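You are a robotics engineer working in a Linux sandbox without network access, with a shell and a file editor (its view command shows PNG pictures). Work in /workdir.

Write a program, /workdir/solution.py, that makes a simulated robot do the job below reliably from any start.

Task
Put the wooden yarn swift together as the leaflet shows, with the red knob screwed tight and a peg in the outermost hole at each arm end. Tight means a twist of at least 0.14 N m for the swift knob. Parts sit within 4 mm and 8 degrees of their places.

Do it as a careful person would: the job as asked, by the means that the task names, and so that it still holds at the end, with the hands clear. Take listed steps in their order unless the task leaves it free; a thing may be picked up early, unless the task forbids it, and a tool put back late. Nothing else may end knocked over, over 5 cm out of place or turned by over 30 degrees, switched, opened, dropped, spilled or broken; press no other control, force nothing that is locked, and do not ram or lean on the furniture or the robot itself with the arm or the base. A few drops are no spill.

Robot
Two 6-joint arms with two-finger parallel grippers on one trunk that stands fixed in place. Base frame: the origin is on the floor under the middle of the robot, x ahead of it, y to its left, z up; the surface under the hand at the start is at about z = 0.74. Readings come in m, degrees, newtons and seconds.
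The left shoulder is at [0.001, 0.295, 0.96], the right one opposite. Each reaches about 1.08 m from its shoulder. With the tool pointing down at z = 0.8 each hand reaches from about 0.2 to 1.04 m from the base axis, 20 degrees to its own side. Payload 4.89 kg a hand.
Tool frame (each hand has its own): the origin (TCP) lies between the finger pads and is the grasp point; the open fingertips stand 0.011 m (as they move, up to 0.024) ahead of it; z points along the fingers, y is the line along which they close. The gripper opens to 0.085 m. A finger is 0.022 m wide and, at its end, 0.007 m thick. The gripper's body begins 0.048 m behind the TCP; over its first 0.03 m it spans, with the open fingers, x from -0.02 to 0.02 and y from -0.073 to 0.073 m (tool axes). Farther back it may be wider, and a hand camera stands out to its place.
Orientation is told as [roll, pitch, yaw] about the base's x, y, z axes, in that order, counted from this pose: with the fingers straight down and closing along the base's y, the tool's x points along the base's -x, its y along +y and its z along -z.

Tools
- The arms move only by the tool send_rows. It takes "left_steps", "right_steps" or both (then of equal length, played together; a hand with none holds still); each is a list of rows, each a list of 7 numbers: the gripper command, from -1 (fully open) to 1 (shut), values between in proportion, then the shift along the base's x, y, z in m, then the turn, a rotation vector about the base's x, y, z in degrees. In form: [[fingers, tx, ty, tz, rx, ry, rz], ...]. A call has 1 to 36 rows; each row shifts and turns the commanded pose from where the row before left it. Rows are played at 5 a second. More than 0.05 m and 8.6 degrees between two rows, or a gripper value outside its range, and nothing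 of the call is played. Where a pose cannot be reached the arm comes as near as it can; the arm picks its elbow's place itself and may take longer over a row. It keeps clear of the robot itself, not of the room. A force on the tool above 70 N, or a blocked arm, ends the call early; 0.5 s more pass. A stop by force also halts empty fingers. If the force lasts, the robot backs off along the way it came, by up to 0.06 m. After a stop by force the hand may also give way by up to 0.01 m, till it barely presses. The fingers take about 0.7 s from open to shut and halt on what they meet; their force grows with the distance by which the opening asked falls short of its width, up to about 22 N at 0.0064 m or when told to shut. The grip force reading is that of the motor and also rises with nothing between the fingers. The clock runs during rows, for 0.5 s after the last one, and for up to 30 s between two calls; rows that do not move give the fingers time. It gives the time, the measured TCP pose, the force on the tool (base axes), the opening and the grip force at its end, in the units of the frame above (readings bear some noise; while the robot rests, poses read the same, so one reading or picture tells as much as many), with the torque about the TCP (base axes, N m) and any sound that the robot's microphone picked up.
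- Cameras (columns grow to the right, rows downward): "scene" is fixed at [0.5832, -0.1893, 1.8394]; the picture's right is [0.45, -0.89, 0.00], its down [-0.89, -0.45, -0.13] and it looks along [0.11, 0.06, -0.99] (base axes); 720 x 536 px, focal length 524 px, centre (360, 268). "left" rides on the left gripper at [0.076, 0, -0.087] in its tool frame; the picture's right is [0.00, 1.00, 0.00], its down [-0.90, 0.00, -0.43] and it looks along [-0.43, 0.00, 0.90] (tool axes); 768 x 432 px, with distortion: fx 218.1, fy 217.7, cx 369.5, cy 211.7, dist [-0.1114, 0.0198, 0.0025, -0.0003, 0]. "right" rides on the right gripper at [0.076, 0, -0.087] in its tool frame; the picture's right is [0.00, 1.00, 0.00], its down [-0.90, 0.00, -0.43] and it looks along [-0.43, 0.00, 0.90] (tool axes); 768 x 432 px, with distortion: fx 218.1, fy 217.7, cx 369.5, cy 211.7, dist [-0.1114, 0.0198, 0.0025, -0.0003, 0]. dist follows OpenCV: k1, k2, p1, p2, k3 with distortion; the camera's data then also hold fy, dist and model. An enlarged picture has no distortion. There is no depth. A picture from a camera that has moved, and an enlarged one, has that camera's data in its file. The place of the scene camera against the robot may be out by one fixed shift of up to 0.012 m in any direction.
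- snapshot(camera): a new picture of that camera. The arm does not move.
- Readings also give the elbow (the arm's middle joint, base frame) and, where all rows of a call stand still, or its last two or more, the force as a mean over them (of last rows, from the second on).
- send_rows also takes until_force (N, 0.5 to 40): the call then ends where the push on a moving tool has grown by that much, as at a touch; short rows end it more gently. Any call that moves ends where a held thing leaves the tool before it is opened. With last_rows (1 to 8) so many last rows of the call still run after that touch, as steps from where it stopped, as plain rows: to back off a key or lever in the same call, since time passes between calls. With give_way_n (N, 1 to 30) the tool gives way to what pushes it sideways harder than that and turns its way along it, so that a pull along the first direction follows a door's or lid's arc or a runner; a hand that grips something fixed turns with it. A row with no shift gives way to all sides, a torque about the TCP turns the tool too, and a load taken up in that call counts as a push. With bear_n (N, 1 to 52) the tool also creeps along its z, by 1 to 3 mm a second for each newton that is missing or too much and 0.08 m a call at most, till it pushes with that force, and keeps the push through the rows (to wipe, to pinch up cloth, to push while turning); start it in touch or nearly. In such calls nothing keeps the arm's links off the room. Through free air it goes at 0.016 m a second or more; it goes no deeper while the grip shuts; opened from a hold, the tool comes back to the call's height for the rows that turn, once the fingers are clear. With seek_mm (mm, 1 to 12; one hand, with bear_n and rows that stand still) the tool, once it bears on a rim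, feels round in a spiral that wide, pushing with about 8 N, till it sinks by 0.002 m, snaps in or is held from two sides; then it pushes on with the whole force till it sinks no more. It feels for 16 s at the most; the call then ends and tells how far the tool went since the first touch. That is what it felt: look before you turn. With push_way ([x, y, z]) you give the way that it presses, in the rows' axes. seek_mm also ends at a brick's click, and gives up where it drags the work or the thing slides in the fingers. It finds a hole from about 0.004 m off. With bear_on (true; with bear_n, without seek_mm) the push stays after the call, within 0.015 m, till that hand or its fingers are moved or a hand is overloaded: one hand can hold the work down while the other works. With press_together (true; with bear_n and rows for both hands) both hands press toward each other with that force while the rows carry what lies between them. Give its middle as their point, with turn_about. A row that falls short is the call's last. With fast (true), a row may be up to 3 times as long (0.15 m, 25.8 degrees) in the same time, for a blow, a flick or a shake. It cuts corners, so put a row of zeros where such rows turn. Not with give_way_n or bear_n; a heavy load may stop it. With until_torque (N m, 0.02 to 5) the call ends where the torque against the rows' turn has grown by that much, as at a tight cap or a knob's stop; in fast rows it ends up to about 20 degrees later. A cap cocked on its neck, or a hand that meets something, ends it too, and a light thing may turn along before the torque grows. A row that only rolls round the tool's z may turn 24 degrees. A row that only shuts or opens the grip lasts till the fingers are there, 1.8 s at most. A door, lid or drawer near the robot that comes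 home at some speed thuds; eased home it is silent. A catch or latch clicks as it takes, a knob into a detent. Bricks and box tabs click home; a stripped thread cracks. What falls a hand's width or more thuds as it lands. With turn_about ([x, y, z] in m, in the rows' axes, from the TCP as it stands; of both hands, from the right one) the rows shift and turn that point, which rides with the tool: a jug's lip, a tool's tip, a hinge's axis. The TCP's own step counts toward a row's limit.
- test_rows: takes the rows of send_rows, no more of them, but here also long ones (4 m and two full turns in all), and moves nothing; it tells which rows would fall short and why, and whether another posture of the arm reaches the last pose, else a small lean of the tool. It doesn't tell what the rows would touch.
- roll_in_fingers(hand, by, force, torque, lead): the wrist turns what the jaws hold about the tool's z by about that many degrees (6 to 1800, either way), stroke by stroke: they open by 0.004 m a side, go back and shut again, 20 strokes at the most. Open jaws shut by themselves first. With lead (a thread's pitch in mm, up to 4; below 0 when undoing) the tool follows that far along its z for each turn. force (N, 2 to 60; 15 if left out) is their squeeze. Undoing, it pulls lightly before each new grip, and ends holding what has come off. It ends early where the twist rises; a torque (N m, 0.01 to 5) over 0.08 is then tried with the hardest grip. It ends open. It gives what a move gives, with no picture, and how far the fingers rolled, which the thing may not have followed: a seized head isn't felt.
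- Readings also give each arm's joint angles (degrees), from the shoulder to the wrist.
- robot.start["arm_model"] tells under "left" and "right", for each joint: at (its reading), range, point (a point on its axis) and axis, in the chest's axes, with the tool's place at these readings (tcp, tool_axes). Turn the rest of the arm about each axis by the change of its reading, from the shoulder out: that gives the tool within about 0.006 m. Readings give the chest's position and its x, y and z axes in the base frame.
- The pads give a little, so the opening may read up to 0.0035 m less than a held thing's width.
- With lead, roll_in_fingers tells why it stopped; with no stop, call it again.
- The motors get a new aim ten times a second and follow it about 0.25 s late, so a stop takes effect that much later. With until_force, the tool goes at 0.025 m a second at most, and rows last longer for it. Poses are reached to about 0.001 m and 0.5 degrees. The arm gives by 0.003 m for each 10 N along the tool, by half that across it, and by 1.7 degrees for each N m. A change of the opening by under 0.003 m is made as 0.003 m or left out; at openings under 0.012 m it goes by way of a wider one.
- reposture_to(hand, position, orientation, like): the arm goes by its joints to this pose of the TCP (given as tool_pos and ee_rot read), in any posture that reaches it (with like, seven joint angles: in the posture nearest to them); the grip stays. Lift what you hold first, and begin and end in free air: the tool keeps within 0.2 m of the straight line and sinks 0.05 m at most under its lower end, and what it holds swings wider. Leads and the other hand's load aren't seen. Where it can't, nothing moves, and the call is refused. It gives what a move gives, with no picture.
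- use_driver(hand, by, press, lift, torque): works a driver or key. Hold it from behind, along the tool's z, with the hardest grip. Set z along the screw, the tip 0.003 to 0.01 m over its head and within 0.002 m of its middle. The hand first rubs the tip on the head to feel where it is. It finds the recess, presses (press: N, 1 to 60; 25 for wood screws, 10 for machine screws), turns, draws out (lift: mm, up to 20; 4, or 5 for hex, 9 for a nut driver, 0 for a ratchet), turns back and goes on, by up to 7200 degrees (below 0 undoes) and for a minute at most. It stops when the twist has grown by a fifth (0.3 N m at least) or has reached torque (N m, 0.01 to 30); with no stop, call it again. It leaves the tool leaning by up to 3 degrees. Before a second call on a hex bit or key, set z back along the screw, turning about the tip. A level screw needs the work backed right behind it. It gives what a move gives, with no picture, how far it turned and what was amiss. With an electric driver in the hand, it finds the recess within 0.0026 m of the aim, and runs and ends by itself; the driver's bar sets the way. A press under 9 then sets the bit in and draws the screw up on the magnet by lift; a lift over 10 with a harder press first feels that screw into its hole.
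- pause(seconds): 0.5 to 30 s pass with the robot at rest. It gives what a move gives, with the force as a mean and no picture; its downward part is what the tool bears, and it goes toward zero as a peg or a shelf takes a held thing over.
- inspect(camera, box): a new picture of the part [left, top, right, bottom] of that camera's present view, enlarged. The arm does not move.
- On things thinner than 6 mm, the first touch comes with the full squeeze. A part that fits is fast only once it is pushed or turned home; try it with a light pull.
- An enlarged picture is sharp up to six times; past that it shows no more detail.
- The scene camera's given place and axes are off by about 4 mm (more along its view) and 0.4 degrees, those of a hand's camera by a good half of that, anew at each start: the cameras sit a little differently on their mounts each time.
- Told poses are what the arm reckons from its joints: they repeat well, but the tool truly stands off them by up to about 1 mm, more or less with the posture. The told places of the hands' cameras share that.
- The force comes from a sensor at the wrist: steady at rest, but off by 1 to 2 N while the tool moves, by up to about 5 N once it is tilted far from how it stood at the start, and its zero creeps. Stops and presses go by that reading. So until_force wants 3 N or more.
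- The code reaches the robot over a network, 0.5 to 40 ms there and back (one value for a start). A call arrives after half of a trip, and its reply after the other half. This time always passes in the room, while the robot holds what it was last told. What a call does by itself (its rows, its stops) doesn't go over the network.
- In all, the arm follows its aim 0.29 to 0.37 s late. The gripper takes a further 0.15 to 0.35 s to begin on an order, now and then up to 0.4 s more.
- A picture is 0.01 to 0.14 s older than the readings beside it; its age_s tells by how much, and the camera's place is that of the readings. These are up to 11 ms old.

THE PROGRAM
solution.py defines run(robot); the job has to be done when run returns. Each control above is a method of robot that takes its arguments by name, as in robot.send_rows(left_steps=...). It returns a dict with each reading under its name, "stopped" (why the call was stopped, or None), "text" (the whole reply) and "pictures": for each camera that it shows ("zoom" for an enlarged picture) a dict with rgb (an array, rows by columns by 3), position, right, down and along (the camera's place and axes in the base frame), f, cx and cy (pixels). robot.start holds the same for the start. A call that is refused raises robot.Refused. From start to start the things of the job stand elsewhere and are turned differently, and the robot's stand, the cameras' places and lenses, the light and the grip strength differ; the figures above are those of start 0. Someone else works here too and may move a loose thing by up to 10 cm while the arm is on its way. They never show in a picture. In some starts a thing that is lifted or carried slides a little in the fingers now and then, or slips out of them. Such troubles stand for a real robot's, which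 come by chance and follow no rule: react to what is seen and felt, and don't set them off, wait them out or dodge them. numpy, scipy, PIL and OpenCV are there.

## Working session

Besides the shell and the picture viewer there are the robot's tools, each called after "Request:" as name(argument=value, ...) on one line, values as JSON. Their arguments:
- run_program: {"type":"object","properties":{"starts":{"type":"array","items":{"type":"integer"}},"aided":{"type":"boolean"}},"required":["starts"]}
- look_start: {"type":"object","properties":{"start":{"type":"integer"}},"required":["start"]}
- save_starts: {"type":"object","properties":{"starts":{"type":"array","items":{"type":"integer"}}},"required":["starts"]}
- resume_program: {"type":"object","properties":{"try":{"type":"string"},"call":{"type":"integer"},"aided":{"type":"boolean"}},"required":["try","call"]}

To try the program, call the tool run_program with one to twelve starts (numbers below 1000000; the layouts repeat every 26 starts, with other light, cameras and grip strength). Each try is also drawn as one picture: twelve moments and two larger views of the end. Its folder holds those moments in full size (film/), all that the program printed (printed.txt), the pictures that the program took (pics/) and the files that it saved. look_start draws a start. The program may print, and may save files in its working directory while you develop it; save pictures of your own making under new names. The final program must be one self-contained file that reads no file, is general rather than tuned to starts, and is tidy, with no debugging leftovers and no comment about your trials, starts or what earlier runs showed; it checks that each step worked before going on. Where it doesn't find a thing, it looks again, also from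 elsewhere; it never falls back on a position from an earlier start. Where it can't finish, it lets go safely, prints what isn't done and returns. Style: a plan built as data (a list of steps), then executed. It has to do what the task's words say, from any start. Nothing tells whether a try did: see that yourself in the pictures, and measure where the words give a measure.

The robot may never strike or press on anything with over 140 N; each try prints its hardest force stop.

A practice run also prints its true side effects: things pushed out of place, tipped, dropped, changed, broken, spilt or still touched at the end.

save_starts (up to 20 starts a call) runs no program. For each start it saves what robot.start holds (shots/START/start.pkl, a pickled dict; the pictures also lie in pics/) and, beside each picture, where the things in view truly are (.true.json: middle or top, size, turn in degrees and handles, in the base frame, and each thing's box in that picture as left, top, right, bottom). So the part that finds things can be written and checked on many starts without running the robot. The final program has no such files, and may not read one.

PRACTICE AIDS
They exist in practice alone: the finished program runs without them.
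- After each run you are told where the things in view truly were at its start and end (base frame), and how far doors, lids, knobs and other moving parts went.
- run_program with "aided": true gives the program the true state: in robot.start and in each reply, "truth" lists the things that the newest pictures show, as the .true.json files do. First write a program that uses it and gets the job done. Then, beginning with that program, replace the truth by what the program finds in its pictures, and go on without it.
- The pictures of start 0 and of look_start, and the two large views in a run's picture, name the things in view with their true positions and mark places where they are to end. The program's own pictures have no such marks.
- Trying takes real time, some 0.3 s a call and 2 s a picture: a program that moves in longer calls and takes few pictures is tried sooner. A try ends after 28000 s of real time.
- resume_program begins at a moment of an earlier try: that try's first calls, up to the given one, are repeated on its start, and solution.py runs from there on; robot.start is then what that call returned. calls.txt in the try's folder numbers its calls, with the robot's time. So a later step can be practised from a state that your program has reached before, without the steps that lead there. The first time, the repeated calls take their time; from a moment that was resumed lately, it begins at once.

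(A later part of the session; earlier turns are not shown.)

```bash
cd /workdir && ls . src scratch runs && wc -l src/* && cat build.sh scratch/hook.py scratch/ed.py scratch/l.sh scratch/m.py
```

```text
.:
build.sh
data
pics
runs
scratch
shots
solution.py
src
start0

runs:
002_start0
004_start4
005_start0
006_start0
007_start0
008_start0
008_start1
008_start10
008_start11
008_start2
008_start3
008_start4
008_start5
008_start6
008_start7
008_start8
008_start9
009_start12
009_start13
009_start14
009_start15
009_start16
009_start17
009_start18
009_start19
009_start20
009_start21
009_start22
009_start23
010_start24
010_start25
010_start26
010_start27
010_start28
010_start29
010_start30
010_start31
010_start32
010_start33
010_start34
010_start35
011_start4
012_start4
013_start4
014_start4
015_start4
016_start4
017_start4
018_start4
019_start4
020_start7
020_start9
021_start9
022_start9
023_start4

scratch:
a.png
a.txt
b.png
b.txt
bundle.py
bundle2.py
c.png
common.py
dev.py
ed.py
hook.py
l.sh
lib0.py
m.py
m0.png
m1.png
m2.png
mont.py
o1.txt
o2.txt
orth.py
orth2.py
t1.py
t10.py
t2.py
t3.py
t4.py
t5.py
t6.py
t7.py
t8.py
t9.py
tri.pkl
tri.py
x_dims.py
x_drag.py
x_settle.py

src:
a_geometry.py
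b_shapes.py
c_vision.py
d_map.py
e_hand.py
f_bench.py
g_looking.py
h_steps.py
i_plan.py
  107 src/a_geometry.py
  314 src/b_shapes.py
  238 src/c_vision.py
  100 src/d_map.py
  144 src/e_hand.py
  223 src/f_bench.py
  186 src/g_looking.py
  261 src/h_steps.py
   32 src/i_plan.py
 1605 total
#!/bin/bash
# usage: build.sh [final | dev [run_dir step [extra.py]]]
cd /workdir; cat src/*.py > solution.py
if [ "$1" != final ]; then cat scratch/hook.py >> solution.py
 [ -n "$2" ] && [ "$2" != - ] && echo "RESUME = ('/workdir/runs/$2', $3)" >> solution.py
 [ -n "$4" ] && cat $4 >> solution.py
fi
mkdir -p /tmp/b; cd /tmp/b; python /workdir/solution.py


# ======== DEV HOOK ========
import pickle, time, os, sys
np.set_printoptions(precision=1, suppress=True, linewidth=200)
_LOG = open('log.txt', 'w')
def log(*a, out=False):
    print(*a, file=_LOG, flush=True)
    if out: print(*a)
def _ps(p): return f"{p[:3,3]*1000} yaw {yaw_of(p):.1f} sl {min(slant(p),180-slant(p)):.1f}"
_NAMES = {v: k for k, v in list(globals().items()) if isinstance(v, Shape)}
_SEEN = set()
class _Proxy:
    def __init__(s, r): s.r = r; s.n = 0; s.pics = 0; s.start = r.start; s.Refused = r.Refused; s.t = 0
    def __getattr__(s, name):
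        f = getattr(s.r, name)
        def call(**k):
            s.n += 1; rep = f(**k); s.t = rep.get('t', s.t)
            for p in rep.get('pictures', {}).values(): p['no'] = s.n
            h = k.get('hand') or k.get('camera') or ('left' if 'left_steps' in k else 'right')
            if name in ('inspect', 'snapshot'): log(f'#{s.n} {name} {h} {k.get("box","")}')
            elif h + '_tool_pos' in rep:
                rows = k.get(h + '_steps', []); o = {a: b for a, b in k.items() if not a.endswith('_steps')}
                log(f'#{s.n} t{s.t} {name[:4]} {h[0]} {len(rows)}r d{np.sum(rows,0)[1:4]*1000 if rows else ""} {o or ""} -> {np.array(rep[h+"_tool_pos"])*1000} {rep[h+"_ee_rot"]} w{rep[h+"_width"]*1000:.1f} F{rep[h+"_force"]} T{rep[h+"_torque"]} {rep["stopped"] or ""} {rep.get("sound","")} e{rep[h+"_joint angles"][3]}')
                txt = ' | '.join(l for l in rep['text'].split('\n') if l.strip() and 'joints allow' not in l and not l.startswith(('left_', 'right_', 'chest', 't:')))
                if txt not in _SEEN and not rep['stopped'] or name != 'send_rows' or any(k in txt.lower() for k in ('sound', 'heard', 'short', 'reach')): log('   TEXT', txt)
                _SEEN.add(txt)
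            return rep
        return call
_vi = View.__init__
def _vinit(self, picture, *a, **k):
    _vi(self, picture, *a, **k); self.no = picture.get('no', 0)
    self.meta = {k: v for k, v in picture.items() if k != 'rgb'}; self.meta['sum'] = int(np.asarray(picture['rgb']).astype(np.int64).sum())
_gs = gripper_shape
def gripper_shape(w):
    s = _gs(w); s.w = w; return s
def _enc(sh): return _NAMES.get(sh) or (('grip', sh.w) if hasattr(sh, 'w') else [(_enc(m.shape), m.pose) for m in sh.pieces])
_REC = open('fits.pkl', 'wb')
View.__init__ = _vinit
_count = [0]
def _draw(view, shape, pose, others, name):
    im = view.rgb.astype(np.uint8).copy()
    e, px, n = view.edges(shape, pose, others)
    for p, q, k in zip(px, n, e.kinds):
        cv2.line(im, tuple(((p + q * 1.5) * 16).astype(int)), tuple(((p + q * 5) * 16).astype(int)), [(255,255,0),(0,255,0),(0,255,255),(255,0,255),(0,128,255)][k], 1, cv2.LINE_AA, 4)
    cv2.imwrite(name, im[..., ::-1], [cv2.IMWRITE_JPEG_QUALITY, 85])
_refine = refine
def refine(views, shape, guess, spread, play=2 * MM, others=(), prior=None):
    fit = _refine(views, shape, guess, spread, play, others, prior)
    nm = _NAMES.get(shape, 'GROUP'); _count[0] += 1
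    fr = sys._getframe(1); loc = fr.f_locals if fr.f_code.co_name == 'locate' else None
    pickle.dump(dict(n=_count[0], caller=(fr.f_back if loc else fr).f_code.co_name, views=[(v.meta, v.pose, [(_enc(a), b) for a, b in v.blockers]) for v in views], shape=_enc(shape), guess=guess, spread=spread, play=play,
        others=[(_enc(a), b) for a, b in others], prior=prior, fit=tuple(fit), locate={k: loc[k] for k in ('guess', 'reach', 'turn_reach', 'height')} if loc else None), _REC); _REC.flush()
    log(f'   fit{_count[0]} {nm} #{views[0].no} {_ps(fit.pose)} d{(fit.pose-guess)[:3,3]*1000} score {fit.score:.2f} ' + ' '.join(f'{k}:{v:.2f}' for k, v in sorted(fit.marks.items())))
    if views[0].distortion is None and shape is not LEAFLET: _draw(views[0], shape, fit.pose, others, f'f{_count[0]:03d}_{nm}.jpg')
    return fit
_mo = marks_of
def marks_of(views, shape, pose, others=()):
    fit = _mo(views, shape, pose, others)
    if sys._getframe(1).f_code.co_name == 'verify': log('   LIPS', round(fit.marks.get('lip', -1), 2))
    return fit
_cal = calibrate
def calibrate(views, shape, guess, others):
    m, fits = _cal(views, shape, guess, others)
    log('   CALIB', m[:3,3]*1000, np.round(turn_between(np.eye(3), m[:3,:3]), 2).tolist(), 'bar', _ps(fits[0].pose), [round(f.score, 2) for f in fits], out=True)
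    return m, fits
def _wrap(cls, name, show):
    f = getattr(cls, name)
    def g(self, *a, **k):
        t = time.time(); r = f(self, *a, **k); show(self, a, r, time.time() - t); return r
    setattr(cls, name, g)
_wrap(Handler, 'choose_grip', lambda s, a, r, t: log(f'   GRIP {t:.1f}s', (r[0].name, r[1].name, 'cost', round(r[2].cost, 1), round(r[3].cost, 1), 'open', round(r[3].opening*1000), _ps(r[3].pose @ r[2].tool)) if r else None))
_wrap(Worker, 'lower', lambda s, a, r, t: log(f'   LOWER left {r*1000:.1f} of {a[2].entry*1000:.0f}', _NAMES[a[2].shape], out=True))
_wrap(Looker, 'measure_hold', lambda s, a, r, t: log('   HOLD', r, a[0].hold[:3,3]*1000, turn_between(DOWN, a[0].hold[:3,:3])))
def _save(w, name):
    r = w.robot; views = w.bench.map.views if w.bench.map else []
    st = dict(top=w.bench.map.top if w.bench.map else None, site=w.site, call=r.n,
              things=[{k: v for k, v in t.__dict__.items() if k != 'shape'} for t in w.bench.things],
              hands=[dict(aim=h.aim, opening=h.opening, mount=h.mount, offset=h.offset, camera=h.camera, hold=h.hold, held=w.bench.things.index(h.held) if h.held else None) for h in w.hands])
    pickle.dump(st, open(name, 'wb'))
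def _load(robot, run_dir, k):
    st = pickle.load(open(f'{run_dir}/state{k}.pkl', 'rb')); s0 = pickle.load(open(f'{run_dir}/start.pkl', 'rb'))
    now = robot.start; robot.start = s0; w = Worker(robot); robot.n = st['call']
    pickle.dump(s0, open('start.pkl', 'wb'))
    w.site = st['site']
    w.bench.map = TableMap.__new__(TableMap); w.bench.map.top = st['top']; w.bench.map.views = []
    for t, d in zip(w.bench.things, st['things']): t.__dict__.update(d)
    for h, d in zip(w.hands, st['hands']):
        h.__dict__.update(d); h.held = None if d['held'] is None else w.bench.things[d['held']]; h.pose = h.aim; h.width = h.opening
        if h.name + '_tool_pos' in now: h.read(now)
    return w
RESUME = None
def run(robot):
    import traceback
    robot = _Proxy(robot); t0 = time.time()
    if RESUME: w = _load(robot, *RESUME)
    else:
        pickle.dump(dict(robot.start), open('start.pkl', 'wb')); w = Worker(robot)
    try:
        for k, (name, action, *details) in enumerate(PLAN):
            if RESUME and k < RESUME[1]: continue
            _save(w, f'state{k}.pkl'); log(f'== {k} {name} (call {robot.n}, t {robot.t}, real {time.time()-t0:.0f})', out=True)
            action(w, *details)
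        _save(w, f'state{len(PLAN)}.pkl'); log(f'== end {len(PLAN)} (call {robot.n}, t {robot.t}, real {time.time()-t0:.0f})', out=True)
        if 'extra' in globals(): extra(w)
    except Exception:
        log(traceback.format_exc()[-900:], out=True)
def sub(f,*pairs):
    s=open('/workdir/src/'+f).read()
    for a,b in pairs:
        assert a in s,(f,a)
        s=s.replace(a,b)
    open('/workdir/src/'+f,'w').write(s)
def cut(f,start,end,new):
    s=open('/workdir/src/'+f).read()
    a=s.index(start); b=s.index(end,a+1) if end else len(s)
    open('/workdir/src/'+f,'w').write(s[:a]+new+s[b:])
#!/bin/bash
# l.sh run from to : log lines between call numbers
awk -v a=$2 -v b=$3 '/^#/{n=substr($1,2)+0} n>=a&&n<=b' /workdir/runs/$1/log.txt | grep -v "^#.*inspect" | sed "s/stopped in row/STOP/; s/(\(left\|right\) hand): the force on the tool changed by as much as was asked.*//; s/{'until_force': \([0-9.]*\)}/uf\1/; s/np.float64//; s/  */ /g; s/ send / /; s/\[ /[/g" | cut -c1-${4:-190}
import sys,glob,cv2,numpy as np
# m.py run cols size fitnumbers...
run,cols,size=sys.argv[1],int(sys.argv[2]),int(sys.argv[3]); ims=[]
for a in sys.argv[4:]:
    f=(glob.glob(f'/workdir/runs/{run}/f{int(a):03d}_*.jpg') if a.isdigit() else glob.glob(f'/workdir/runs/{run}/{a}'))[0]
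    im=cv2.imread(f); k=size/max(im.shape[:2]); im=cv2.resize(im,None,fx=k,fy=k,interpolation=cv2.INTER_AREA)
    cv2.putText(im,f.split('/')[-1][:-4],(4,16),0,0.55,(255,255,0),1,cv2.LINE_AA); ims.append(im)
h=max(i.shape[0] for i in ims); w=max(i.shape[1] for i in ims)
W=np.zeros((h*((len(ims)+cols-1)//cols),w*cols,3),np.uint8)
for k,i in enumerate(ims): W[k//cols*h:k//cols*h+i.shape[0],k%cols*w:k%cols*w+i.shape[1]]=i
cv2.imwrite('/workdir/scratch/a.png',W)
```

```bash
cd /workdir && cat src/a_geometry.py src/b_shapes.py
```

```text
"""Put the wooden yarn swift together as its leaflet shows.

The hand cameras find every part by fitting its outline to the picture. A plan (a list of
steps) then builds the swift on a spot that both arms reach. Each step looks, grips, measures
how the part sits in the fingers, feels it into its seat and checks the result.

Lengths are in metres and angles in degrees. A pose is a 4 x 4 matrix in the base frame.
"""
import itertools
from collections import namedtuple

import cv2
import numpy as np
from scipy.spatial.transform import Rotation

MM = 0.001
UP = np.array([0.0, 0.0, 1.0])
TABLE = 0.74


class Trouble(Exception):
    """A step went wrong in a way that another try may mend."""


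class Stuck(Exception):
    """The job cannot be carried further."""


# ---------------------------------------------------------------- poses

def pose_of(position=(0, 0, 0), rotation=None):
    pose = np.eye(4)
    pose[:3, 3] = position
    if rotation is not None:
        pose[:3, :3] = rotation
    return pose


def turn(vector):
    """The rotation matrix of a rotation vector."""
    return Rotation.from_rotvec(np.asarray(vector, float), degrees=True).as_matrix()


def turn_between(start, end):
    """The rotation vector that takes one rotation matrix to another."""
    return Rotation.from_matrix(end @ start.T).as_rotvec(degrees=True)


def level(x, y, z, yaw=0.0):
    return pose_of((x, y, z), turn(UP * yaw))


def nudge(pose, step):
    """The pose after a shift and a turn (six numbers) in its own axes."""
    return pose @ pose_of(step[:3], turn(step[3:6]))


def shifted(pose, shift):
    return pose_of(shift) @ pose


def raised(pose, height):
    return shifted(pose, UP * height)


def inverse(pose):
    return np.linalg.inv(pose)


def apply(pose, points):
    return np.asarray(points, float) @ pose[:3, :3].T + pose[:3, 3]


def unit(vectors):
    return vectors / (np.linalg.norm(vectors, axis=-1, keepdims=True) + 1e-12)


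def ramp(values, zero, one):
    return np.clip((values - zero) / (one - zero), 0, 1)


def bearing(vector):
    return np.degrees(np.arctan2(vector[1], vector[0]))


def along(yaw):
    return np.array([np.cos(np.radians(yaw)), np.sin(np.radians(yaw)), 0.0])


def yaw_of(pose):
    return bearing(pose[:3, 0])


def wrap(angle, period=360.0):
    return (angle + period / 2) % period - period / 2


def slant(pose):
    """How far the z axis of a pose stands off the vertical."""
    return np.degrees(np.arccos(np.clip(pose[2, 2], -1, 1)))


def apart(a, b):
    """The level distance between two poses."""
    return np.linalg.norm(a[:2, 3] - b[:2, 3])


# ---------------------------------------------------------------- shapes

# How the colour (log brightness, log red/green, log green/blue) changes on crossing an edge
# outward. ANY takes a change of whatever kind.
ANY, RED, YELLOW, HOLE, PAPER = range(5)
CHANGE = np.array([[0, 0, 0], [0, -2, 0], [0, 0, -1.5], [0.3, 1.4, 0], [-0.8, 1.5, 2]], np.float32)

Edges = namedtuple("Edges", "points tangents outward kinds groups")


def edges_of(points, tangents, outward, kinds, group):
    count = len(points)
    return Edges(points, np.broadcast_to(tangents, (count, 3)), np.broadcast_to(outward, (count, 3)),
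                 np.broadcast_to(kinds, count), np.full(count, group, "U8"))


def join(parts):
    return Edges(*(np.concatenate(column) for column in zip(*parts)))


def choose(edges, keep):
    return Edges(*(column[keep] for column in edges))


def line_edge(a, b, outward, kind, group, spacing=4 * MM):
    a, b = np.asarray(a, float), np.asarray(b, float)
    count = max(2, int(np.linalg.norm(b - a) / spacing))
    shares = (np.arange(count) + 0.5) / count
    return edges_of(a + np.outer(shares, b - a), unit(b - a), outward, kind, group)


def ring(radius):
    """Outward and tangent directions round a level circle."""
    angles = np.linspace(0, 2 * np.pi, int(np.clip(radius / MM * 4, 24, 64)), endpoint=False)
    outward = np.stack([np.cos(angles), np.sin(angles), 0 * angles], 1)
    return outward, np.cross(UP, outward)


def crossing(starts, rays, low, high):
    """The stretch of each ray that lies between the bounds on all the given axes."""
    rays = np.where(np.abs(rays) < 1e-9, 1e-9, rays)
    first, second = (low - starts) / rays, (high - starts) / rays
    return np.minimum(first, second).max(-1), np.maximum(first, second).min(-1)


class Piece:
    """Part of a shape. It may show edges, block the sight and take up room."""

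    def outline(self, eye):
        return []

    def hides(self, points, eye):
        return np.zeros(len(points), bool)

    def distance(self, points):
        return np.full(points.shape[:-1], np.inf)


class Block(Piece):
    """A box between two corners."""

    def __init__(self, low, high):
        self.low, self.high = np.array(low) * MM, np.array(high) * MM

    def hides(self, points, eye):
        enter, leave = crossing(points, eye - points, self.low + 0.2 * MM, self.high - 0.2 * MM)
        return np.maximum(enter, 0) < np.minimum(leave, 1)

    def distance(self, points):
        return np.linalg.norm(np.maximum(0, np.maximum(self.low - points, points - self.high)), axis=-1)


class Prism(Piece):
    """A profile in the x-z plane (counter-clockwise, a group name for each side), drawn along y."""

    def __init__(self, profile, groups, width, kind):
        self.profile, self.groups = np.array(profile, float) * MM, groups
        self.half, self.kind = width * MM / 2, kind

    def outline(self, eye):
        corners = np.insert(self.profile, 1, 0, axis=1)
        runs = np.roll(corners, -1, 0) - corners
        normals = unit(np.cross(runs, [0, 1, 0])) * -1
        facing = np.einsum("ij,ij->i", normals, eye - corners) > 0
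        found = []
        for i, (corner, run, group) in enumerate(zip(corners, runs, self.groups)):
            for side in (np.array([0, 1, 0]), np.array([0, -1, 0])):
                start, side_seen = corner + side * self.half, eye @ side > self.half
                if facing[i] or side_seen:
                    kind = ANY if facing[i] and side_seen else self.kind
                    outward = side if facing[i] else normals[i]
                    found.append(line_edge(start, start + run, outward, kind, group))
            convex = runs[i] @ normals[i - 1] < 0
            both = facing[i] and facing[i - 1]
            if both or (convex and (facing[i] or facing[i - 1])):
                names = {group, self.groups[i - 1]}
                name = "end" if "notch" not in names else "lip" if corner[2] == corners[:, 2].max() else "notch"
                kind = self.kind if name == "end" and not both else ANY
                across = np.array([0, self.half, 0])
                outward = normals[i - 1] if facing[i] else normals[i]
                found.append(line_edge(corner - across, corner + across, outward, kind, name, 2.5 * MM))
        return found


class Lathe(Piece):
    """A turned body on a vertical axis; the profile lists (radius, height) from the bottom up."""

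    def __init__(self, profile, kind, group="body", at=(0, 0, 0), creases=()):
        self.profile, self.at = np.array(profile, float) * MM, np.array(at, float) * MM
        self.kind, self.group, self.creases = kind, group, creases

    def hides(self, points, eye):
        starts, rays = points - self.at, eye - points
        a = np.sum(rays[:, :2] ** 2, 1) + 1e-12
        b = np.sum(starts[:, :2] * rays[:, :2], 1)
        hidden = np.zeros(len(points), bool)
        for (r0, z0), (r1, z1) in zip(self.profile, self.profile[1:]):
            if z1 > z0:
                spread = b * b - a * (np.sum(starts[:, :2] ** 2, 1) - (min(r0, r1) - 0.2 * MM) ** 2)
                root = np.sqrt(np.maximum(spread, 0))
                enter, leave = crossing(starts[:, 2:], rays[:, 2:], z0 + 0.1 * MM, z1 - 0.1 * MM)
                enter, leave = np.maximum(enter, (-b - root) / a), np.minimum(leave, (-b + root) / a)
                hidden |= (spread > 0) & (np.maximum(enter, 0) < np.minimum(leave, 1))
        return hidden

    def distance(self, points):
        local, (radii, heights) = points - self.at, self.profile.T
        beside = np.linalg.norm(local[..., :2], axis=-1) - radii.max()
        beyond = np.maximum(heights[0] - local[..., 2], local[..., 2] - heights[-1])
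        return np.hypot(np.maximum(beside, 0), np.maximum(beyond, 0))

    def outline(self, eye):
        eye = eye - self.at
        profile = np.vstack([[0, self.profile[0, 1]], self.profile, [0, self.profile[-1, 1]]])
        runs = np.diff(profile, axis=0)
        normals = unit(np.stack([runs[:, 1], -runs[:, 0]], 1))
        found = []
        for i, (radius, height) in enumerate(self.profile):
            outward, tangents = ring(radius)
            points = outward * radius + UP * height
            faces = [outward * n[0] + UP * n[1] for n in normals[i:i + 2]]
            below, above = (np.sum(face * (eye - points), 1) > 0 for face in faces)
            rim = (below != above) & (runs[i + 1] @ normals[i] < 0)
            crease = below & above & (i in self.creases)
            edges = edges_of(points + self.at, tangents, faces[0] + faces[1],
                             np.where(rim, self.kind, ANY), self.group)
            found.append(choose(edges, rim | crease))
        for (r0, z0), (r1, z1), (nr, nz) in zip(profile, profile[1:], normals):
            cosine = (r0 - nz * (eye[2] - z0) / nr) / np.hypot(*eye[:2]) if z1 - z0 > 2 * MM else 1
            if abs(cosine) < 1:
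                for sign in (1, -1):
                    side = along(bearing(eye) + sign * np.degrees(np.arccos(cosine)))
                    found.append(line_edge(self.at + side * r0 + UP * z0, self.at + side * r1 + UP * z1,
                                           side, self.kind, self.group, 1.5 * MM))
        return found


class Hole(Piece):
    """The round mouth of a hole in a face that looks up (or down, with way = -1)."""

    def __init__(self, at, diameter, group="hole", kind=HOLE, way=1):
        self.at, self.radius = np.array(at, float) * MM, diameter * MM / 2
        self.group, self.kind, self.way = group, kind, way

    def outline(self, eye):
        outward, tangents = ring(self.radius)
        edges = edges_of(self.at + outward * self.radius, tangents, outward, self.kind, self.group)
        return [edges] if (eye - self.at)[2] * self.way > 0 else []


class Sheet(Piece):
    """A sheet of paper that leans back on a stand."""

    def __init__(self, corners):
        self.corners = np.array(corners, float) * MM

    def outline(self, eye):
        middle = self.corners.mean(0)
        return [line_edge(a, b, unit((a + b) / 2 - middle), PAPER, "body", 8 * MM)
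                for a, b in zip(self.corners[:3], self.corners[1:])]

    def distance(self, points):
        top, bottom = self.corners[:2]
        front = unit(np.cross(bottom - top, [0, 1, 0])) * -1
        gaps = [(points - bottom) @ front, -points[..., 0], np.abs(points[..., 1]) - top[1], points[..., 2] - top[2]]
        return np.maximum(np.max(gaps, 0), 0)


class Shape:
    """A rigid thing: its pieces, and the size of the upright box round it (x, y, height)."""

    def __init__(self, size, *pieces, round_=False):
        self.size, self.pieces, self.round = np.array(size, float) * MM, pieces, round_
        self.height = self.size[2]

    def hides(self, pose, points, eye):
        back = inverse(pose)
        points, eye = apply(back, points), apply(back, eye)
        return np.any([piece.hides(points, eye) for piece in self.pieces], 0)

    def outline(self, pose, eye):
        """The edges seen from the eye, in the thing's own axes."""
        near = apply(inverse(pose), eye)
        edges = join([edge for piece in self.pieces for edge in piece.outline(near)])
        return choose(edges, ~self.hides(pose, apply(pose, edges.points), eye))

    def distance(self, pose, points):
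        points = apply(inverse(pose), points)
        return np.min([piece.distance(points) for piece in self.pieces], 0)

    def hull(self):
        """Points along the edges of the box round the thing, or round its rims."""
        if self.round:
            rim = ring(self.size[0] / 2)[0][::4] * self.size[0] / 2
        else:
            xs, half = np.linspace(-0.5, 0.5, int(self.size[0] / 0.01)) * self.size[0], self.size[1] / 2
            rim = np.array([(x, y, 0) for x in xs for y in (-half, half)])
        return np.vstack([rim + UP * z for z in np.linspace(0, self.height, 2 + int(self.height / 0.025))])


class Member(Piece):
    """A whole shape as a piece of a bigger one."""

    def __init__(self, shape, pose):
        self.shape, self.pose = shape, pose

    def outline(self, eye):
        edges, rotation = self.shape.outline(self.pose, eye), self.pose[:3, :3]
        return [Edges(apply(self.pose, edges.points), edges.tangents @ rotation.T, edges.outward @ rotation.T,
                      np.where(edges.kinds == HOLE, HOLE, ANY), edges.groups)]

    def hides(self, points, eye):
        return self.shape.hides(self.pose, points, eye)


def group(base, members):
    """Several (shape, pose) pairs as one shape that has its origin at the base pose."""
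    return Shape((0, 0, 0), *(Member(shape, inverse(base) @ pose) for shape, pose in members))


def bar(length, width, height, notch, notch_up, *extras):
    """A bar along x with a half-lap notch in its middle."""
    end, gap, half = length / 2, notch / 2, height / 2
    if notch_up:
        profile = [(-end, 0), (end, 0), (end, height), (gap, height), (gap, half), (-gap, half),
                   (-gap, height), (-end, height)]
        groups = ["side", "end", "side", "notch", "notch", "notch", "side", "end"]
    else:
        profile = [(-end, 0), (-gap, 0), (-gap, half), (gap, half), (gap, 0), (end, 0),
                   (end, height), (-end, height)]
        groups = ["side", "notch", "notch", "notch", "side", "end", "side", "end"]
    web = (0, half) if notch_up else (half, height)
    return Shape((length, width, height), Prism(profile, groups, width, RED),
                 Block((-end, -width / 2, 0), (-gap, width / 2, height)),
                 Block((gap, -width / 2, 0), (end, width / 2, height)),
                 Block((-gap - 1, -width / 2, web[0]), (gap + 1, width / 2, web[1])), *extras)


def sockets():
    return [Hole((side * x, 0, 18), 10.7, "sockets") for side in (1, -1) for x in (110, 150, 190)]


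# The kit, in millimetres. Each thing has its origin in the middle of its underside.
PIN = Shape((8, 8, 83.3), Lathe([(4, 12), (4, 81.5), (3, 83.3)], ANY, "pin", creases=(2,)), round_=True)
PIN_FOOT = bar(300, 35.75, 24, 36.9, True, *PIN.pieces)
CROSS_FOOT = bar(300, 35.75, 24, 36.9, False, Hole((0, 0, 24), 9.4))
LOWER_ARM = bar(419.7, 29.8, 18, 30.8, True, Hole((0, 0, 9), 9.1), *sockets())
UPPER_ARM = bar(419.7, 29.8, 18, 30.8, False, Hole((0, 0, 18), 9.1), *sockets())
SPACER = Shape((41.6, 41.6, 22), Lathe([(20.5, 0), (20.8, 0.3), (20.8, 21.7), (20.5, 22)], RED, creases=(3,)),
               Hole((0, 0, 22), 9), round_=True)
WASHER = Shape((31.4, 31.4, 3), Lathe([(15.5, 0), (15.7, 0.2), (15.7, 2.8), (15.5, 3)], YELLOW),
               Hole((0, 0, 3), 9, kind=ANY), round_=True)
KNOB = Shape((34, 34, 26), Lathe([(10.6, 0), (10.6, 7), (17, 7), (17, 21), (13, 26)], RED, creases=(4,)),
             round_=True)
PEG = Shape((16, 16, 102), Lathe([(3.9, 0), (4.8, 2.3), (4.8, 16), (8, 16), (8, 86), (6.7, 90), (8.3, 96),
                                  (5.8, 102)], ANY), round_=True)
RACK = Shape((104, 200, 22),
             Prism([(-52, 0), (52, 0), (52, 22), (12, 22), (12, 4), (-52, 4)],
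                   ["side", "end", "side", "notch", "side", "end"], 200, YELLOW),
             Block((-52, -100, 0), (52, 100, 4)), Block((12, -100, 0), (52, 100, 22)),
             *(Block((-50.5, y - 7, 0), (-8.5, y + 7, 14)) for y in (40, -40)))
RACK_PEGS = [level(32 * MM, y * MM, 6 * MM) for y in (75, 25, -25, -75)]
RACK_WASHERS = [level(-29.5 * MM, y * MM, 14 * MM) for y in (40, -40)]
LEAFLET = Shape((148, 420, 265), Sheet([(148, 210, 265), (0, 210, 8), (0, -210, 8), (148, -210, 265)]))

# How the bars are turned against the pin foot, in the order in which they go on.
YAWS = {PIN_FOOT: 0, CROSS_FOOT: 90, LOWER_ARM: 45, UPPER_ARM: 135}


def reach_of_fingers(opening):
    """How far the fingertips stand ahead of the TCP."""
    return np.interp(opening / MM, [15, 30, 45, 60, 85], [23.6, 22.7, 20.9, 18.0, 10.0]) * MM


def gripper_shape(opening):
    """The gripper as it blocks its own camera's sight, in the tool's axes."""
    inner, tip = opening / MM / 2 - 0.5, reach_of_fingers(opening) / MM + 1
    blocks = [Block((-40, -40, -140), (40, 40, -70)), Block((-21, -40, -75), (21, 40, -46))]
    for side in (1, -1):
        for half, outer, front in ((12.5, inner + 14, tip), (18, 80, tip - 36)):
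            near, far = sorted((side * inner, side * outer))
            blocks.append(Block((-half, near, -90), (half, far, front)))
    return Shape((0, 0, 0), *blocks)


def gripper_hull(opening):
    """Balls (x, y, z and radius in the tool's axes) that cover fingers, body, camera and wrist."""
    inner, tip = opening / MM / 2, reach_of_fingers(opening) / MM
    balls = [(x, side * (inner + share * thick), tip - back, 0)
             for back, half, thick in ((0, 11, 7), (10, 11, 8), (22, 11, 10), (34, 13, 14), (46, 19, 25), (58, 19, 35))
             for x in np.linspace(-half, half, 5) for share in (0, 0.5, 1) for side in (1, -1)]
    balls += [(x, y, z, 8) for x in (-12, 0, 12) for y in np.linspace(-65, 65, 11) for z in (-56, -70)]
    balls += [(0, 0, -115, 45), (0, 0, -150, 45), (0, 0, -190, 48), (0, 0, -242, 65), (80, 0, -98, 33)]
    return np.array(balls) * MM
```

```bash
cd /workdir && cat src/c_vision.py src/d_map.py
```

```text
# ---------------------------------------------------------------- pictures

class View:
    """One picture, with the camera's true pose and the things that may block its sight."""

    def __init__(self, picture, mount=np.eye(4), blockers=()):
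        axes = np.stack([picture["right"], picture["down"], picture["along"]], 1)
        self.told = pose_of(picture["position"], Rotation.from_matrix(axes).as_matrix())
        self.pose, self.blockers = self.told @ mount, list(blockers)
        self.focal = np.array([picture["f"], picture.get("fy", picture["f"])])
        self.centre = np.array([picture["cx"], picture["cy"]])
        self.distortion = picture.get("dist")
        self.rgb = np.asarray(picture["rgb"], np.float32)
        self.size = np.array(self.rgb.shape[1::-1])
        self.smoothed = {}

    @property
    def eye(self):
        return self.pose[:3, 3]

    def project(self, points, camera=None):
        seen = apply(inverse(self.pose if camera is None else camera), points)
        depth = np.maximum(seen[..., 2], 1e-3)
        x, y = seen[..., 0] / depth, seen[..., 1] / depth
        if self.distortion is not None:
            k1, k2, p1, p2, k3 = self.distortion
            r2 = x * x + y * y
            gain = 1 + r2 * (k1 + r2 * (k2 + r2 * k3))
            x, y = (x * gain + 2 * p1 * x * y + p2 * (r2 + 2 * x * x),
                    y * gain + p1 * (r2 + 2 * y * y) + 2 * p2 * x * y)
        return np.stack([x, y], -1) * self.focal + self.centre

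    def pixel_size(self, point):
        return max(apply(inverse(self.pose), point)[2], 0.03) / self.focal[0]

    def shows(self, points, others=()):
        pixels = self.project(points)
        shown = np.all((pixels > 3) & (pixels < self.size - 4), -1)
        for shape, pose in [*self.blockers, *others]:
            shown &= ~shape.hides(pose, points, self.eye)
        return shown

    def sample(self, pixels, blur):
        """The colours at the pixels, smoothed over about so many pixels."""
        blur = round(2 * max(blur, 0.5)) / 2
        if blur not in self.smoothed:
            self.smoothed[blur] = cv2.GaussianBlur(self.rgb, (0, 0), blur)
        flat = pixels.reshape(-1, 2).astype(np.float32)
        padded = np.pad(flat, ((0, 1024 - len(flat) % 1024), (0, 0))).reshape(-1, 1024, 2)
        colours = cv2.remap(self.smoothed[blur], padded, None, cv2.INTER_LINEAR, borderMode=cv2.BORDER_REPLICATE)
        return colours.reshape(-1, 3)[:len(flat)].reshape(*pixels.shape[:-1], 3)

    def edges(self, shape, pose, others=()):
        """The edges of a thing that this picture shows, with their pixels and outward normals."""
        edges = shape.outline(pose, self.eye)
        edges = choose(edges, self.shows(apply(pose, edges.points), others))
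        behind = apply(pose, edges.points + edges.outward * MM)
        behind += unit(behind - self.eye) * 0.25
        for other, place in others:
            backed = other.hides(place, behind, self.eye) & (edges.kinds != HOLE)
            edges = edges._replace(kinds=np.where(backed, ANY, edges.kinds))
        pixels = self.project(apply(pose, edges.points))
        ahead, outside = (self.project(apply(pose, edges.points + way * 0.1 * MM)) - pixels
                          for way in (edges.tangents, edges.outward))
        normals = unit(ahead[:, ::-1] * [1, -1])
        return edges, pixels, normals * np.where(np.sum(normals * outside, 1) < 0, -1, 1)[:, None]


def hues(rgb):
    """Log brightness, log red/green and log green/blue; light and shade hardly change the last two."""
    logs = np.log(rgb + 8)
    return np.stack([logs.mean(-1), logs[..., 0] - logs[..., 1], logs[..., 1] - logs[..., 2]], -1)


def contrast(inner, outer, kinds):
    """How well the colours on the two sides of edges suit their kinds, from 0 to 1."""
    step = hues(outer) - hues(inner)
    strength = np.where(kinds == ANY, np.linalg.norm(step * [1, 2, 2], axis=-1) * 0.8,
                        np.maximum(np.sum(step * CHANGE[kinds], -1), 0))
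    return strength / (strength + 0.3)


def group_weights(edges):
    """Weights that keep long edges from outvoting small features."""
    _, index, counts = np.unique(edges.groups, return_inverse=True, return_counts=True)
    weights = counts[index] ** -0.5
    return weights / weights.sum()


def search(views, shape, pose, reach, turn_reach=0.0, others=()):
    """The best match among poses shifted in the thing's own x and y and turned about its z."""
    sights = []
    for view in views:
        edges, _, normals = view.edges(shape, pose, others)
        if len(normals) >= 12:
            pick = np.linspace(0, len(normals) - 1, min(len(normals), 240)).astype(int)
            sights.append((view, choose(edges, pick), normals[pick], view.pixel_size(pose[:3, 3])))
    if not sights:
        return pose
    reach = np.broadcast_to(reach, 2)
    step = max(min(pixel for *_, pixel in sights), np.sqrt(reach.prod()) / 12)
    radius = max(np.linalg.norm(edges.points[:, :2], axis=1).max() for _, edges, *_ in sights)
    turns = np.linspace(-turn_reach, turn_reach, 2 * int(np.ceil(np.radians(turn_reach) * radius / step / 1.5)) + 1)
    xs, ys = (np.linspace(-r, r, 2 * int(np.ceil(r / step)) + 1) for r in reach)
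    shifts = np.array([(x, y, 0) for x in xs for y in ys])
    scores = np.zeros((len(turns), len(shifts)))
    for (view, edges, normals, pixel), (row, yaw) in itertools.product(sights, enumerate(turns)):
        width = max(1.2, step / pixel)
        pixels = view.project(apply(pose, edges.points @ turn(UP * yaw).T + shifts[:, None]))
        scores[row] += contrast(view.sample(pixels - width * normals, 0.6 * width),
                                view.sample(pixels + width * normals, 0.6 * width), edges.kinds) @ group_weights(edges)
    row, column = np.unravel_index(scores.argmax(), scores.shape)
    return pose @ level(*shifts[column], turns[row])


Matches = namedtuple("Matches", "edges normals pixels offsets strengths")


def match(view, shape, pose, window, others=(), sharp=False):
    """For each edge point, the picture's edge within so many pixels along its normal."""
    edges, pixels, normals = view.edges(shape, pose, others)
    offsets = np.linspace(-window, window, 21)
    width = max(1.2, window / 4)
    tangents = normals[:, None, ::-1] * [1, -1]
    line = pixels[:, None] + offsets[:, None] * normals[:, None]
    inner, outer = (np.mean([view.sample(line + side * width * normals[:, None] + t * tangents, 0.6 * width)
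                             for t in (-1.5, 0, 1.5)], 0) for side in (-1, 1))
    kinds = edges.kinds[:, None]
    suited = contrast(inner, outer, kinds * 0 + ANY if sharp else kinds)
    response = suited / (1 - suited)
    if sharp:
        step = outer - inner
        response = np.where(kinds == HOLE, step @ (1.07, -0.93, 0.07), np.linalg.norm(step, axis=-1))
    best = np.argmax(response * np.exp(-0.3 * (offsets / window) ** 2), 1)
    rows, inside = np.arange(len(best)), np.clip(best, 1, len(offsets) - 2)
    before, peak, after = (response[rows, inside + k] for k in (-1, 0, 1))
    vertex = np.clip(0.5 * (before - after) / np.minimum(before - 2 * peak + after, -1e-6), -1, 1)
    found = offsets[inside] + vertex * (offsets[1] - offsets[0])
    return Matches(edges, normals, pixels + found[:, None] * normals, found, suited[rows, best] * (best == inside))


def misfit(view, matches, pose, camera=None):
    """The distances in pixels between a thing's edges and their matches."""
    return np.sum((view.project(apply(pose, matches.edges.points), camera) - matches.pixels) * matches.normals, 1)


def solve(gaps, values, all_matches, window):
    """Robust Gauss-Newton: shrink gaps(values), with a unit prior that draws the values to zero."""
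    trust = np.concatenate([40 * m.strengths ** 2 * group_weights(m.edges) for m in all_matches])
    for softness in np.geomspace(window, window / 3, 5):
        now = gaps(values)
        slopes = np.stack([(gaps(values + step) - now) / 1e-3 for step in np.eye(len(values)) * 1e-3], 1)
        weighted = slopes.T * trust / (1 + (now / softness) ** 2) ** 2
        values = values - np.linalg.solve(weighted @ slopes + np.eye(len(values)), weighted @ now + values)
    return values


def windows(view, pose, play):
    """Ever narrower search windows in pixels, from the play of a first guess down."""
    widest = max(4.0, play / view.pixel_size(pose[:3, 3]))
    return list(zip(np.geomspace(widest, 3.0, 4), [False] * 4)) + [(3.0, True), (2.5, True)]


Fit = namedtuple("Fit", "pose score marks")


def marks_of(views, shape, pose, others=()):
    """The share of edge points that the pictures confirm, in all and for each group of edges."""
    hits, groups = [], []
    for view in views:
        slack = max(1.2, 0.35 * MM / view.pixel_size(pose[:3, 3]))
        both = [match(view, shape, pose, 2.5 * slack, others, sharp) for sharp in (False, True)]
        hits.append(np.max([(np.abs(m.offsets) < slack) * ramp(m.strengths, 0.1, 0.28) for m in both], 0))
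        groups.append(both[0].edges.groups)
    hits, groups = np.concatenate(hits), np.concatenate(groups)
    marks = {str(name): hits[groups == name].mean() for name in set(groups) if np.sum(groups == name) >= 8}
    return Fit(pose, float(np.mean(list(marks.values()))) if marks else 0.0, marks)


def refine(views, shape, guess, spread, play=2 * MM, others=(), prior=None):
    """Fit a pose to the pictures. It may leave the prior by about the spread (shifts in mm, turns)."""
    prior = guess if prior is None else prior
    scale = np.array(spread, float) * [MM, MM, MM, 1, 1, 1]
    free = scale > 0
    offset = inverse(prior) @ guess
    start = np.concatenate([offset[:3, 3], turn_between(np.eye(3), offset[:3, :3])])
    values = start[free] / scale[free]

    def placed(numbers):
        step = np.zeros(6)
        step[free] = numbers * scale[free]
        return nudge(prior, step)

    for stage in zip(*(windows(view, guess, play) for view in views)):
        found = [(view, match(view, shape, placed(values), window, others, sharp))
                 for view, (window, sharp) in zip(views, stage)]
        found = [(view, matches) for view, matches in found if len(matches.pixels) >= 8]
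        if not found:
            return Fit(guess, 0.0, {})
        values = solve(lambda v: np.concatenate([misfit(view, matches, placed(v)) for view, matches in found]),
                       values, [matches for _, matches in found], max(window for window, _ in stage))
    return marks_of(views, shape, placed(values), others)


def locate(views, shape, guess, reach, turn_reach=0.0, height=0.5, others=()):
    """Find a thing that stands level near a guess; its height may be off by so many millimetres."""
    rough = search(views, shape, guess, reach, turn_reach, others)
    return refine(views, shape, rough, (6, 6, height, 0, 0, turn_reach), max(2 * MM, np.max(reach) / 6), others)


def calibrate(views, shape, guess, others):
    """The error of a camera's mount, and the pose of a level bar that its pictures show."""
    scale = np.array([3 * MM] * 3 + [0.3] * 3 + [10 * MM, 10 * MM, 3 * MM, 2.0])

    def poses(numbers):
        step = numbers * scale
        return nudge(np.eye(4), step[:6]), guess @ level(*step[6:])

    def gaps(numbers):
        mount, pose = poses(numbers)
        return np.concatenate([misfit(view, matches, pose, view.told @ mount) for view, matches in zip(views, found)])

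    alone = [max((locate([view], shape, raised(guess, lift), 10 * MM, 2, 3, others) for lift in (0, 5 * MM, -5 * MM)),
                 key=lambda fit: fit.score) for view in views]
    found = [match(view, shape, fit.pose, 3.0, others, True) for view, fit in zip(views, alone)]
    found = [matches._replace(strengths=matches.strengths * fit.score ** 2) for matches, fit in zip(found, alone)]
    values = np.zeros(10)
    for window in (60, 20, 6):
        values = solve(gaps, values, found, window)
    for window in (4.0, 3.0, 2.5):
        mount, pose = poses(values)
        for view in views:
            view.pose = view.told @ mount
        found = [match(view, shape, pose, window, others, True) for view in views]
        values = solve(gaps, values, found, window)
    return poses(values)[0], [marks_of([view], shape, pose, others) for view in views]


# ---------------------------------------------------------------- the table from above

class TableMap:
    """The table as wide pictures show it, redrawn from above, in colours relative to its top."""

    CELL = 2.5 * MM
    CORNER, CELLS = np.array([0.42, -0.92]), (360, 600)

    def __init__(self, views):
        self.views = views
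        self.grid = np.moveaxis(np.indices(self.CELLS), 0, -1) * self.CELL + self.CORNER
        self.light, self.red, self.yellow = np.moveaxis(self.colours(TABLE + 15 * MM), -1, 0)
        self.top = self.find_top()

    def colours(self, height):
        """The hues at a height; each cell takes them from the nearest camera that sees it."""
        points = np.dstack([self.grid, np.full(self.CELLS, height)]).reshape(-1, 3)
        merged, nearest = np.full((len(points), 3), [-3.0, 0, 0]), np.full(len(points), np.inf)
        for view in self.views:
            distance = np.where(view.shows(points), np.linalg.norm(points - view.eye, axis=1), np.inf)
            colours = hues(view.sample(view.project(points), 0.8))
            near = colours[distance < 1.25 * distance.min()]
            white = np.median(near[near[:, 0] > np.median(near[:, 0]) - 0.2], 0)
            merged[distance < nearest] = (colours - white)[distance < nearest]
            nearest = np.minimum(nearest, distance)
        return merged.reshape(*self.CELLS, 3).astype(np.float32)

    def find_top(self):
        """The table's front, right and left edge, as the x of the first and the y of the others."""
        light, red, yellow = np.moveaxis(self.colours(TABLE), -1, 0)
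        plain = (light > -0.6) & (np.abs(red) < 0.17) & (np.abs(yellow) < 0.22)
        front = np.argmax(plain.mean(1) > 0.5 * plain.mean(1).max())
        across = np.flatnonzero(plain[front:front + 100].mean(0) > 0.5)
        return self.grid[front, 0, 0], self.grid[0, across[0], 1], self.grid[0, across[-1], 1]

    def inside(self, points):
        """How far points lie inside the table's edges."""
        front, right, left = self.top
        return np.min([points[..., 0] - front, points[..., 1] - right, left - points[..., 1]], 0)

    def mask(self, shape):
        """How much each cell looks like the stuff that a thing is made of."""
        light, red, yellow = self.light, self.red, self.yellow
        if shape is KNOB:
            return ramp(red, 0.6, 0.9) * ramp(red - yellow, 0.4, 0.7)
        if shape is SPACER:
            return ramp(light, -0.6, -1.0) * ramp(red, 0.05, 0.18) * ramp(red, 0.7, 0.5) * ramp(yellow, 0.45, 0.3)
        if shape is WASHER:
            return ramp(yellow, 0.55, 0.85) * ramp(yellow - red, 0.2, 0.45)
        if shape is PEG:
            return ramp(light, -0.55, -0.3) * ramp(yellow, 0.12, 0.25) * ramp(red, 0.5, 0.35)
        if shape is RACK:
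            return ramp(yellow, 0.25, 0.4) * ramp(yellow - red, -0.05, 0.1)
        return ramp(red, 0.3, 0.45) * ramp(red, 1.1, 0.9) * ramp(yellow - red, 0.1, 0.0) * ramp(light, -2.0, -1.7)

    def patches(self, shape, count, size=None, taken=()):
        """Level poses where a patch of a thing's colour and size stands out, the best first."""
        mask, cells = self.mask(shape), np.dstack([self.grid, np.full(self.CELLS, TABLE + 10 * MM)])
        mask = mask * (self.inside(self.grid) > -5 * MM)
        for other, pose in taken:
            mask = mask * (other.distance(pose, cells) > 4 * MM)
        length, width = (int(side / self.CELL) // 2 * 2 + 1 for side in (shape.size[:2] if size is None else size))
        rim = 5 if min(length, width) > 20 else 4
        inside, ends, sides = np.zeros((3, length + 2 * rim + 4, width + 2 * rim + 8), np.float32)
        inside[rim + 3:-rim - 3, rim + 5:-rim - 5] = 1
        ends[:rim, rim + 4:-rim - 4] = ends[-rim:, rim + 4:-rim - 4] = 1
        sides[rim:-rim, :rim] = sides[rim:-rim, -rim:] = 1
        template = inside / inside.sum() - 0.3 * ends / ends.sum() - 0.6 * sides / sides.sum()
        span = int(np.hypot(*template.shape)) // 2 * 2 + 1
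        best, yaws = np.full(self.CELLS, -1.0), np.zeros(self.CELLS)
        for yaw in [0] if length == width else range(0, 180, 3):
            spin = cv2.getRotationMatrix2D(tuple((np.array(template.shape[::-1]) - 1) / 2), yaw, 1)
            spin[:, 2] += (span - np.array(template.shape[::-1])) / 2
            score = cv2.filter2D(mask.astype(np.float32), -1, cv2.warpAffine(template, spin, (span, span)))
            yaws[score > best], best = yaw, np.maximum(best, score)
        found = []
        while len(found) < count and best.max() > 0.3:
            cell = np.unravel_index(best.argmax(), best.shape)
            pose = level(*self.grid[cell], TABLE, yaws[cell])
            found.append(pose)
            local = np.abs((self.grid - pose[:2, 3]) @ pose[:2, :2])
            best[np.all(local < np.array([length * 0.6, width * 0.9]) * self.CELL, -1)] = -1
        return found

    def views_of(self, pose):
        """The pictures taken from near enough a place to show it well."""
        distances = np.array([np.linalg.norm(view.eye - pose[:3, 3]) for view in self.views])
        return [view for view, distance in zip(self.views, distances) if distance < 1.12 * distances.min()]

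    def find_leaflet(self, scene):
        """The leaflet stands somewhere at the back and faces the robot."""
        fits = []
        for x, y in itertools.product((1.04, 0.96, 1.12, 1.2), (-0.16, -0.32, 0.0)):
            rough = search([scene, *self.views], LEAFLET, level(x, y, TABLE), (0.04, 0.08), 12)
            near, far = (locate(views, LEAFLET, rough, 20 * MM, 2, height=3) for views in (self.views, [scene]))
            fits.append(Fit(near.pose if apart(near.pose, far.pose) < 0.03 else far.pose,
                            (near.score + far.score) / 2, {}))
            if fits[-1].score > 0.75:
                break
        return max(fits, key=lambda fit: fit.score)
```

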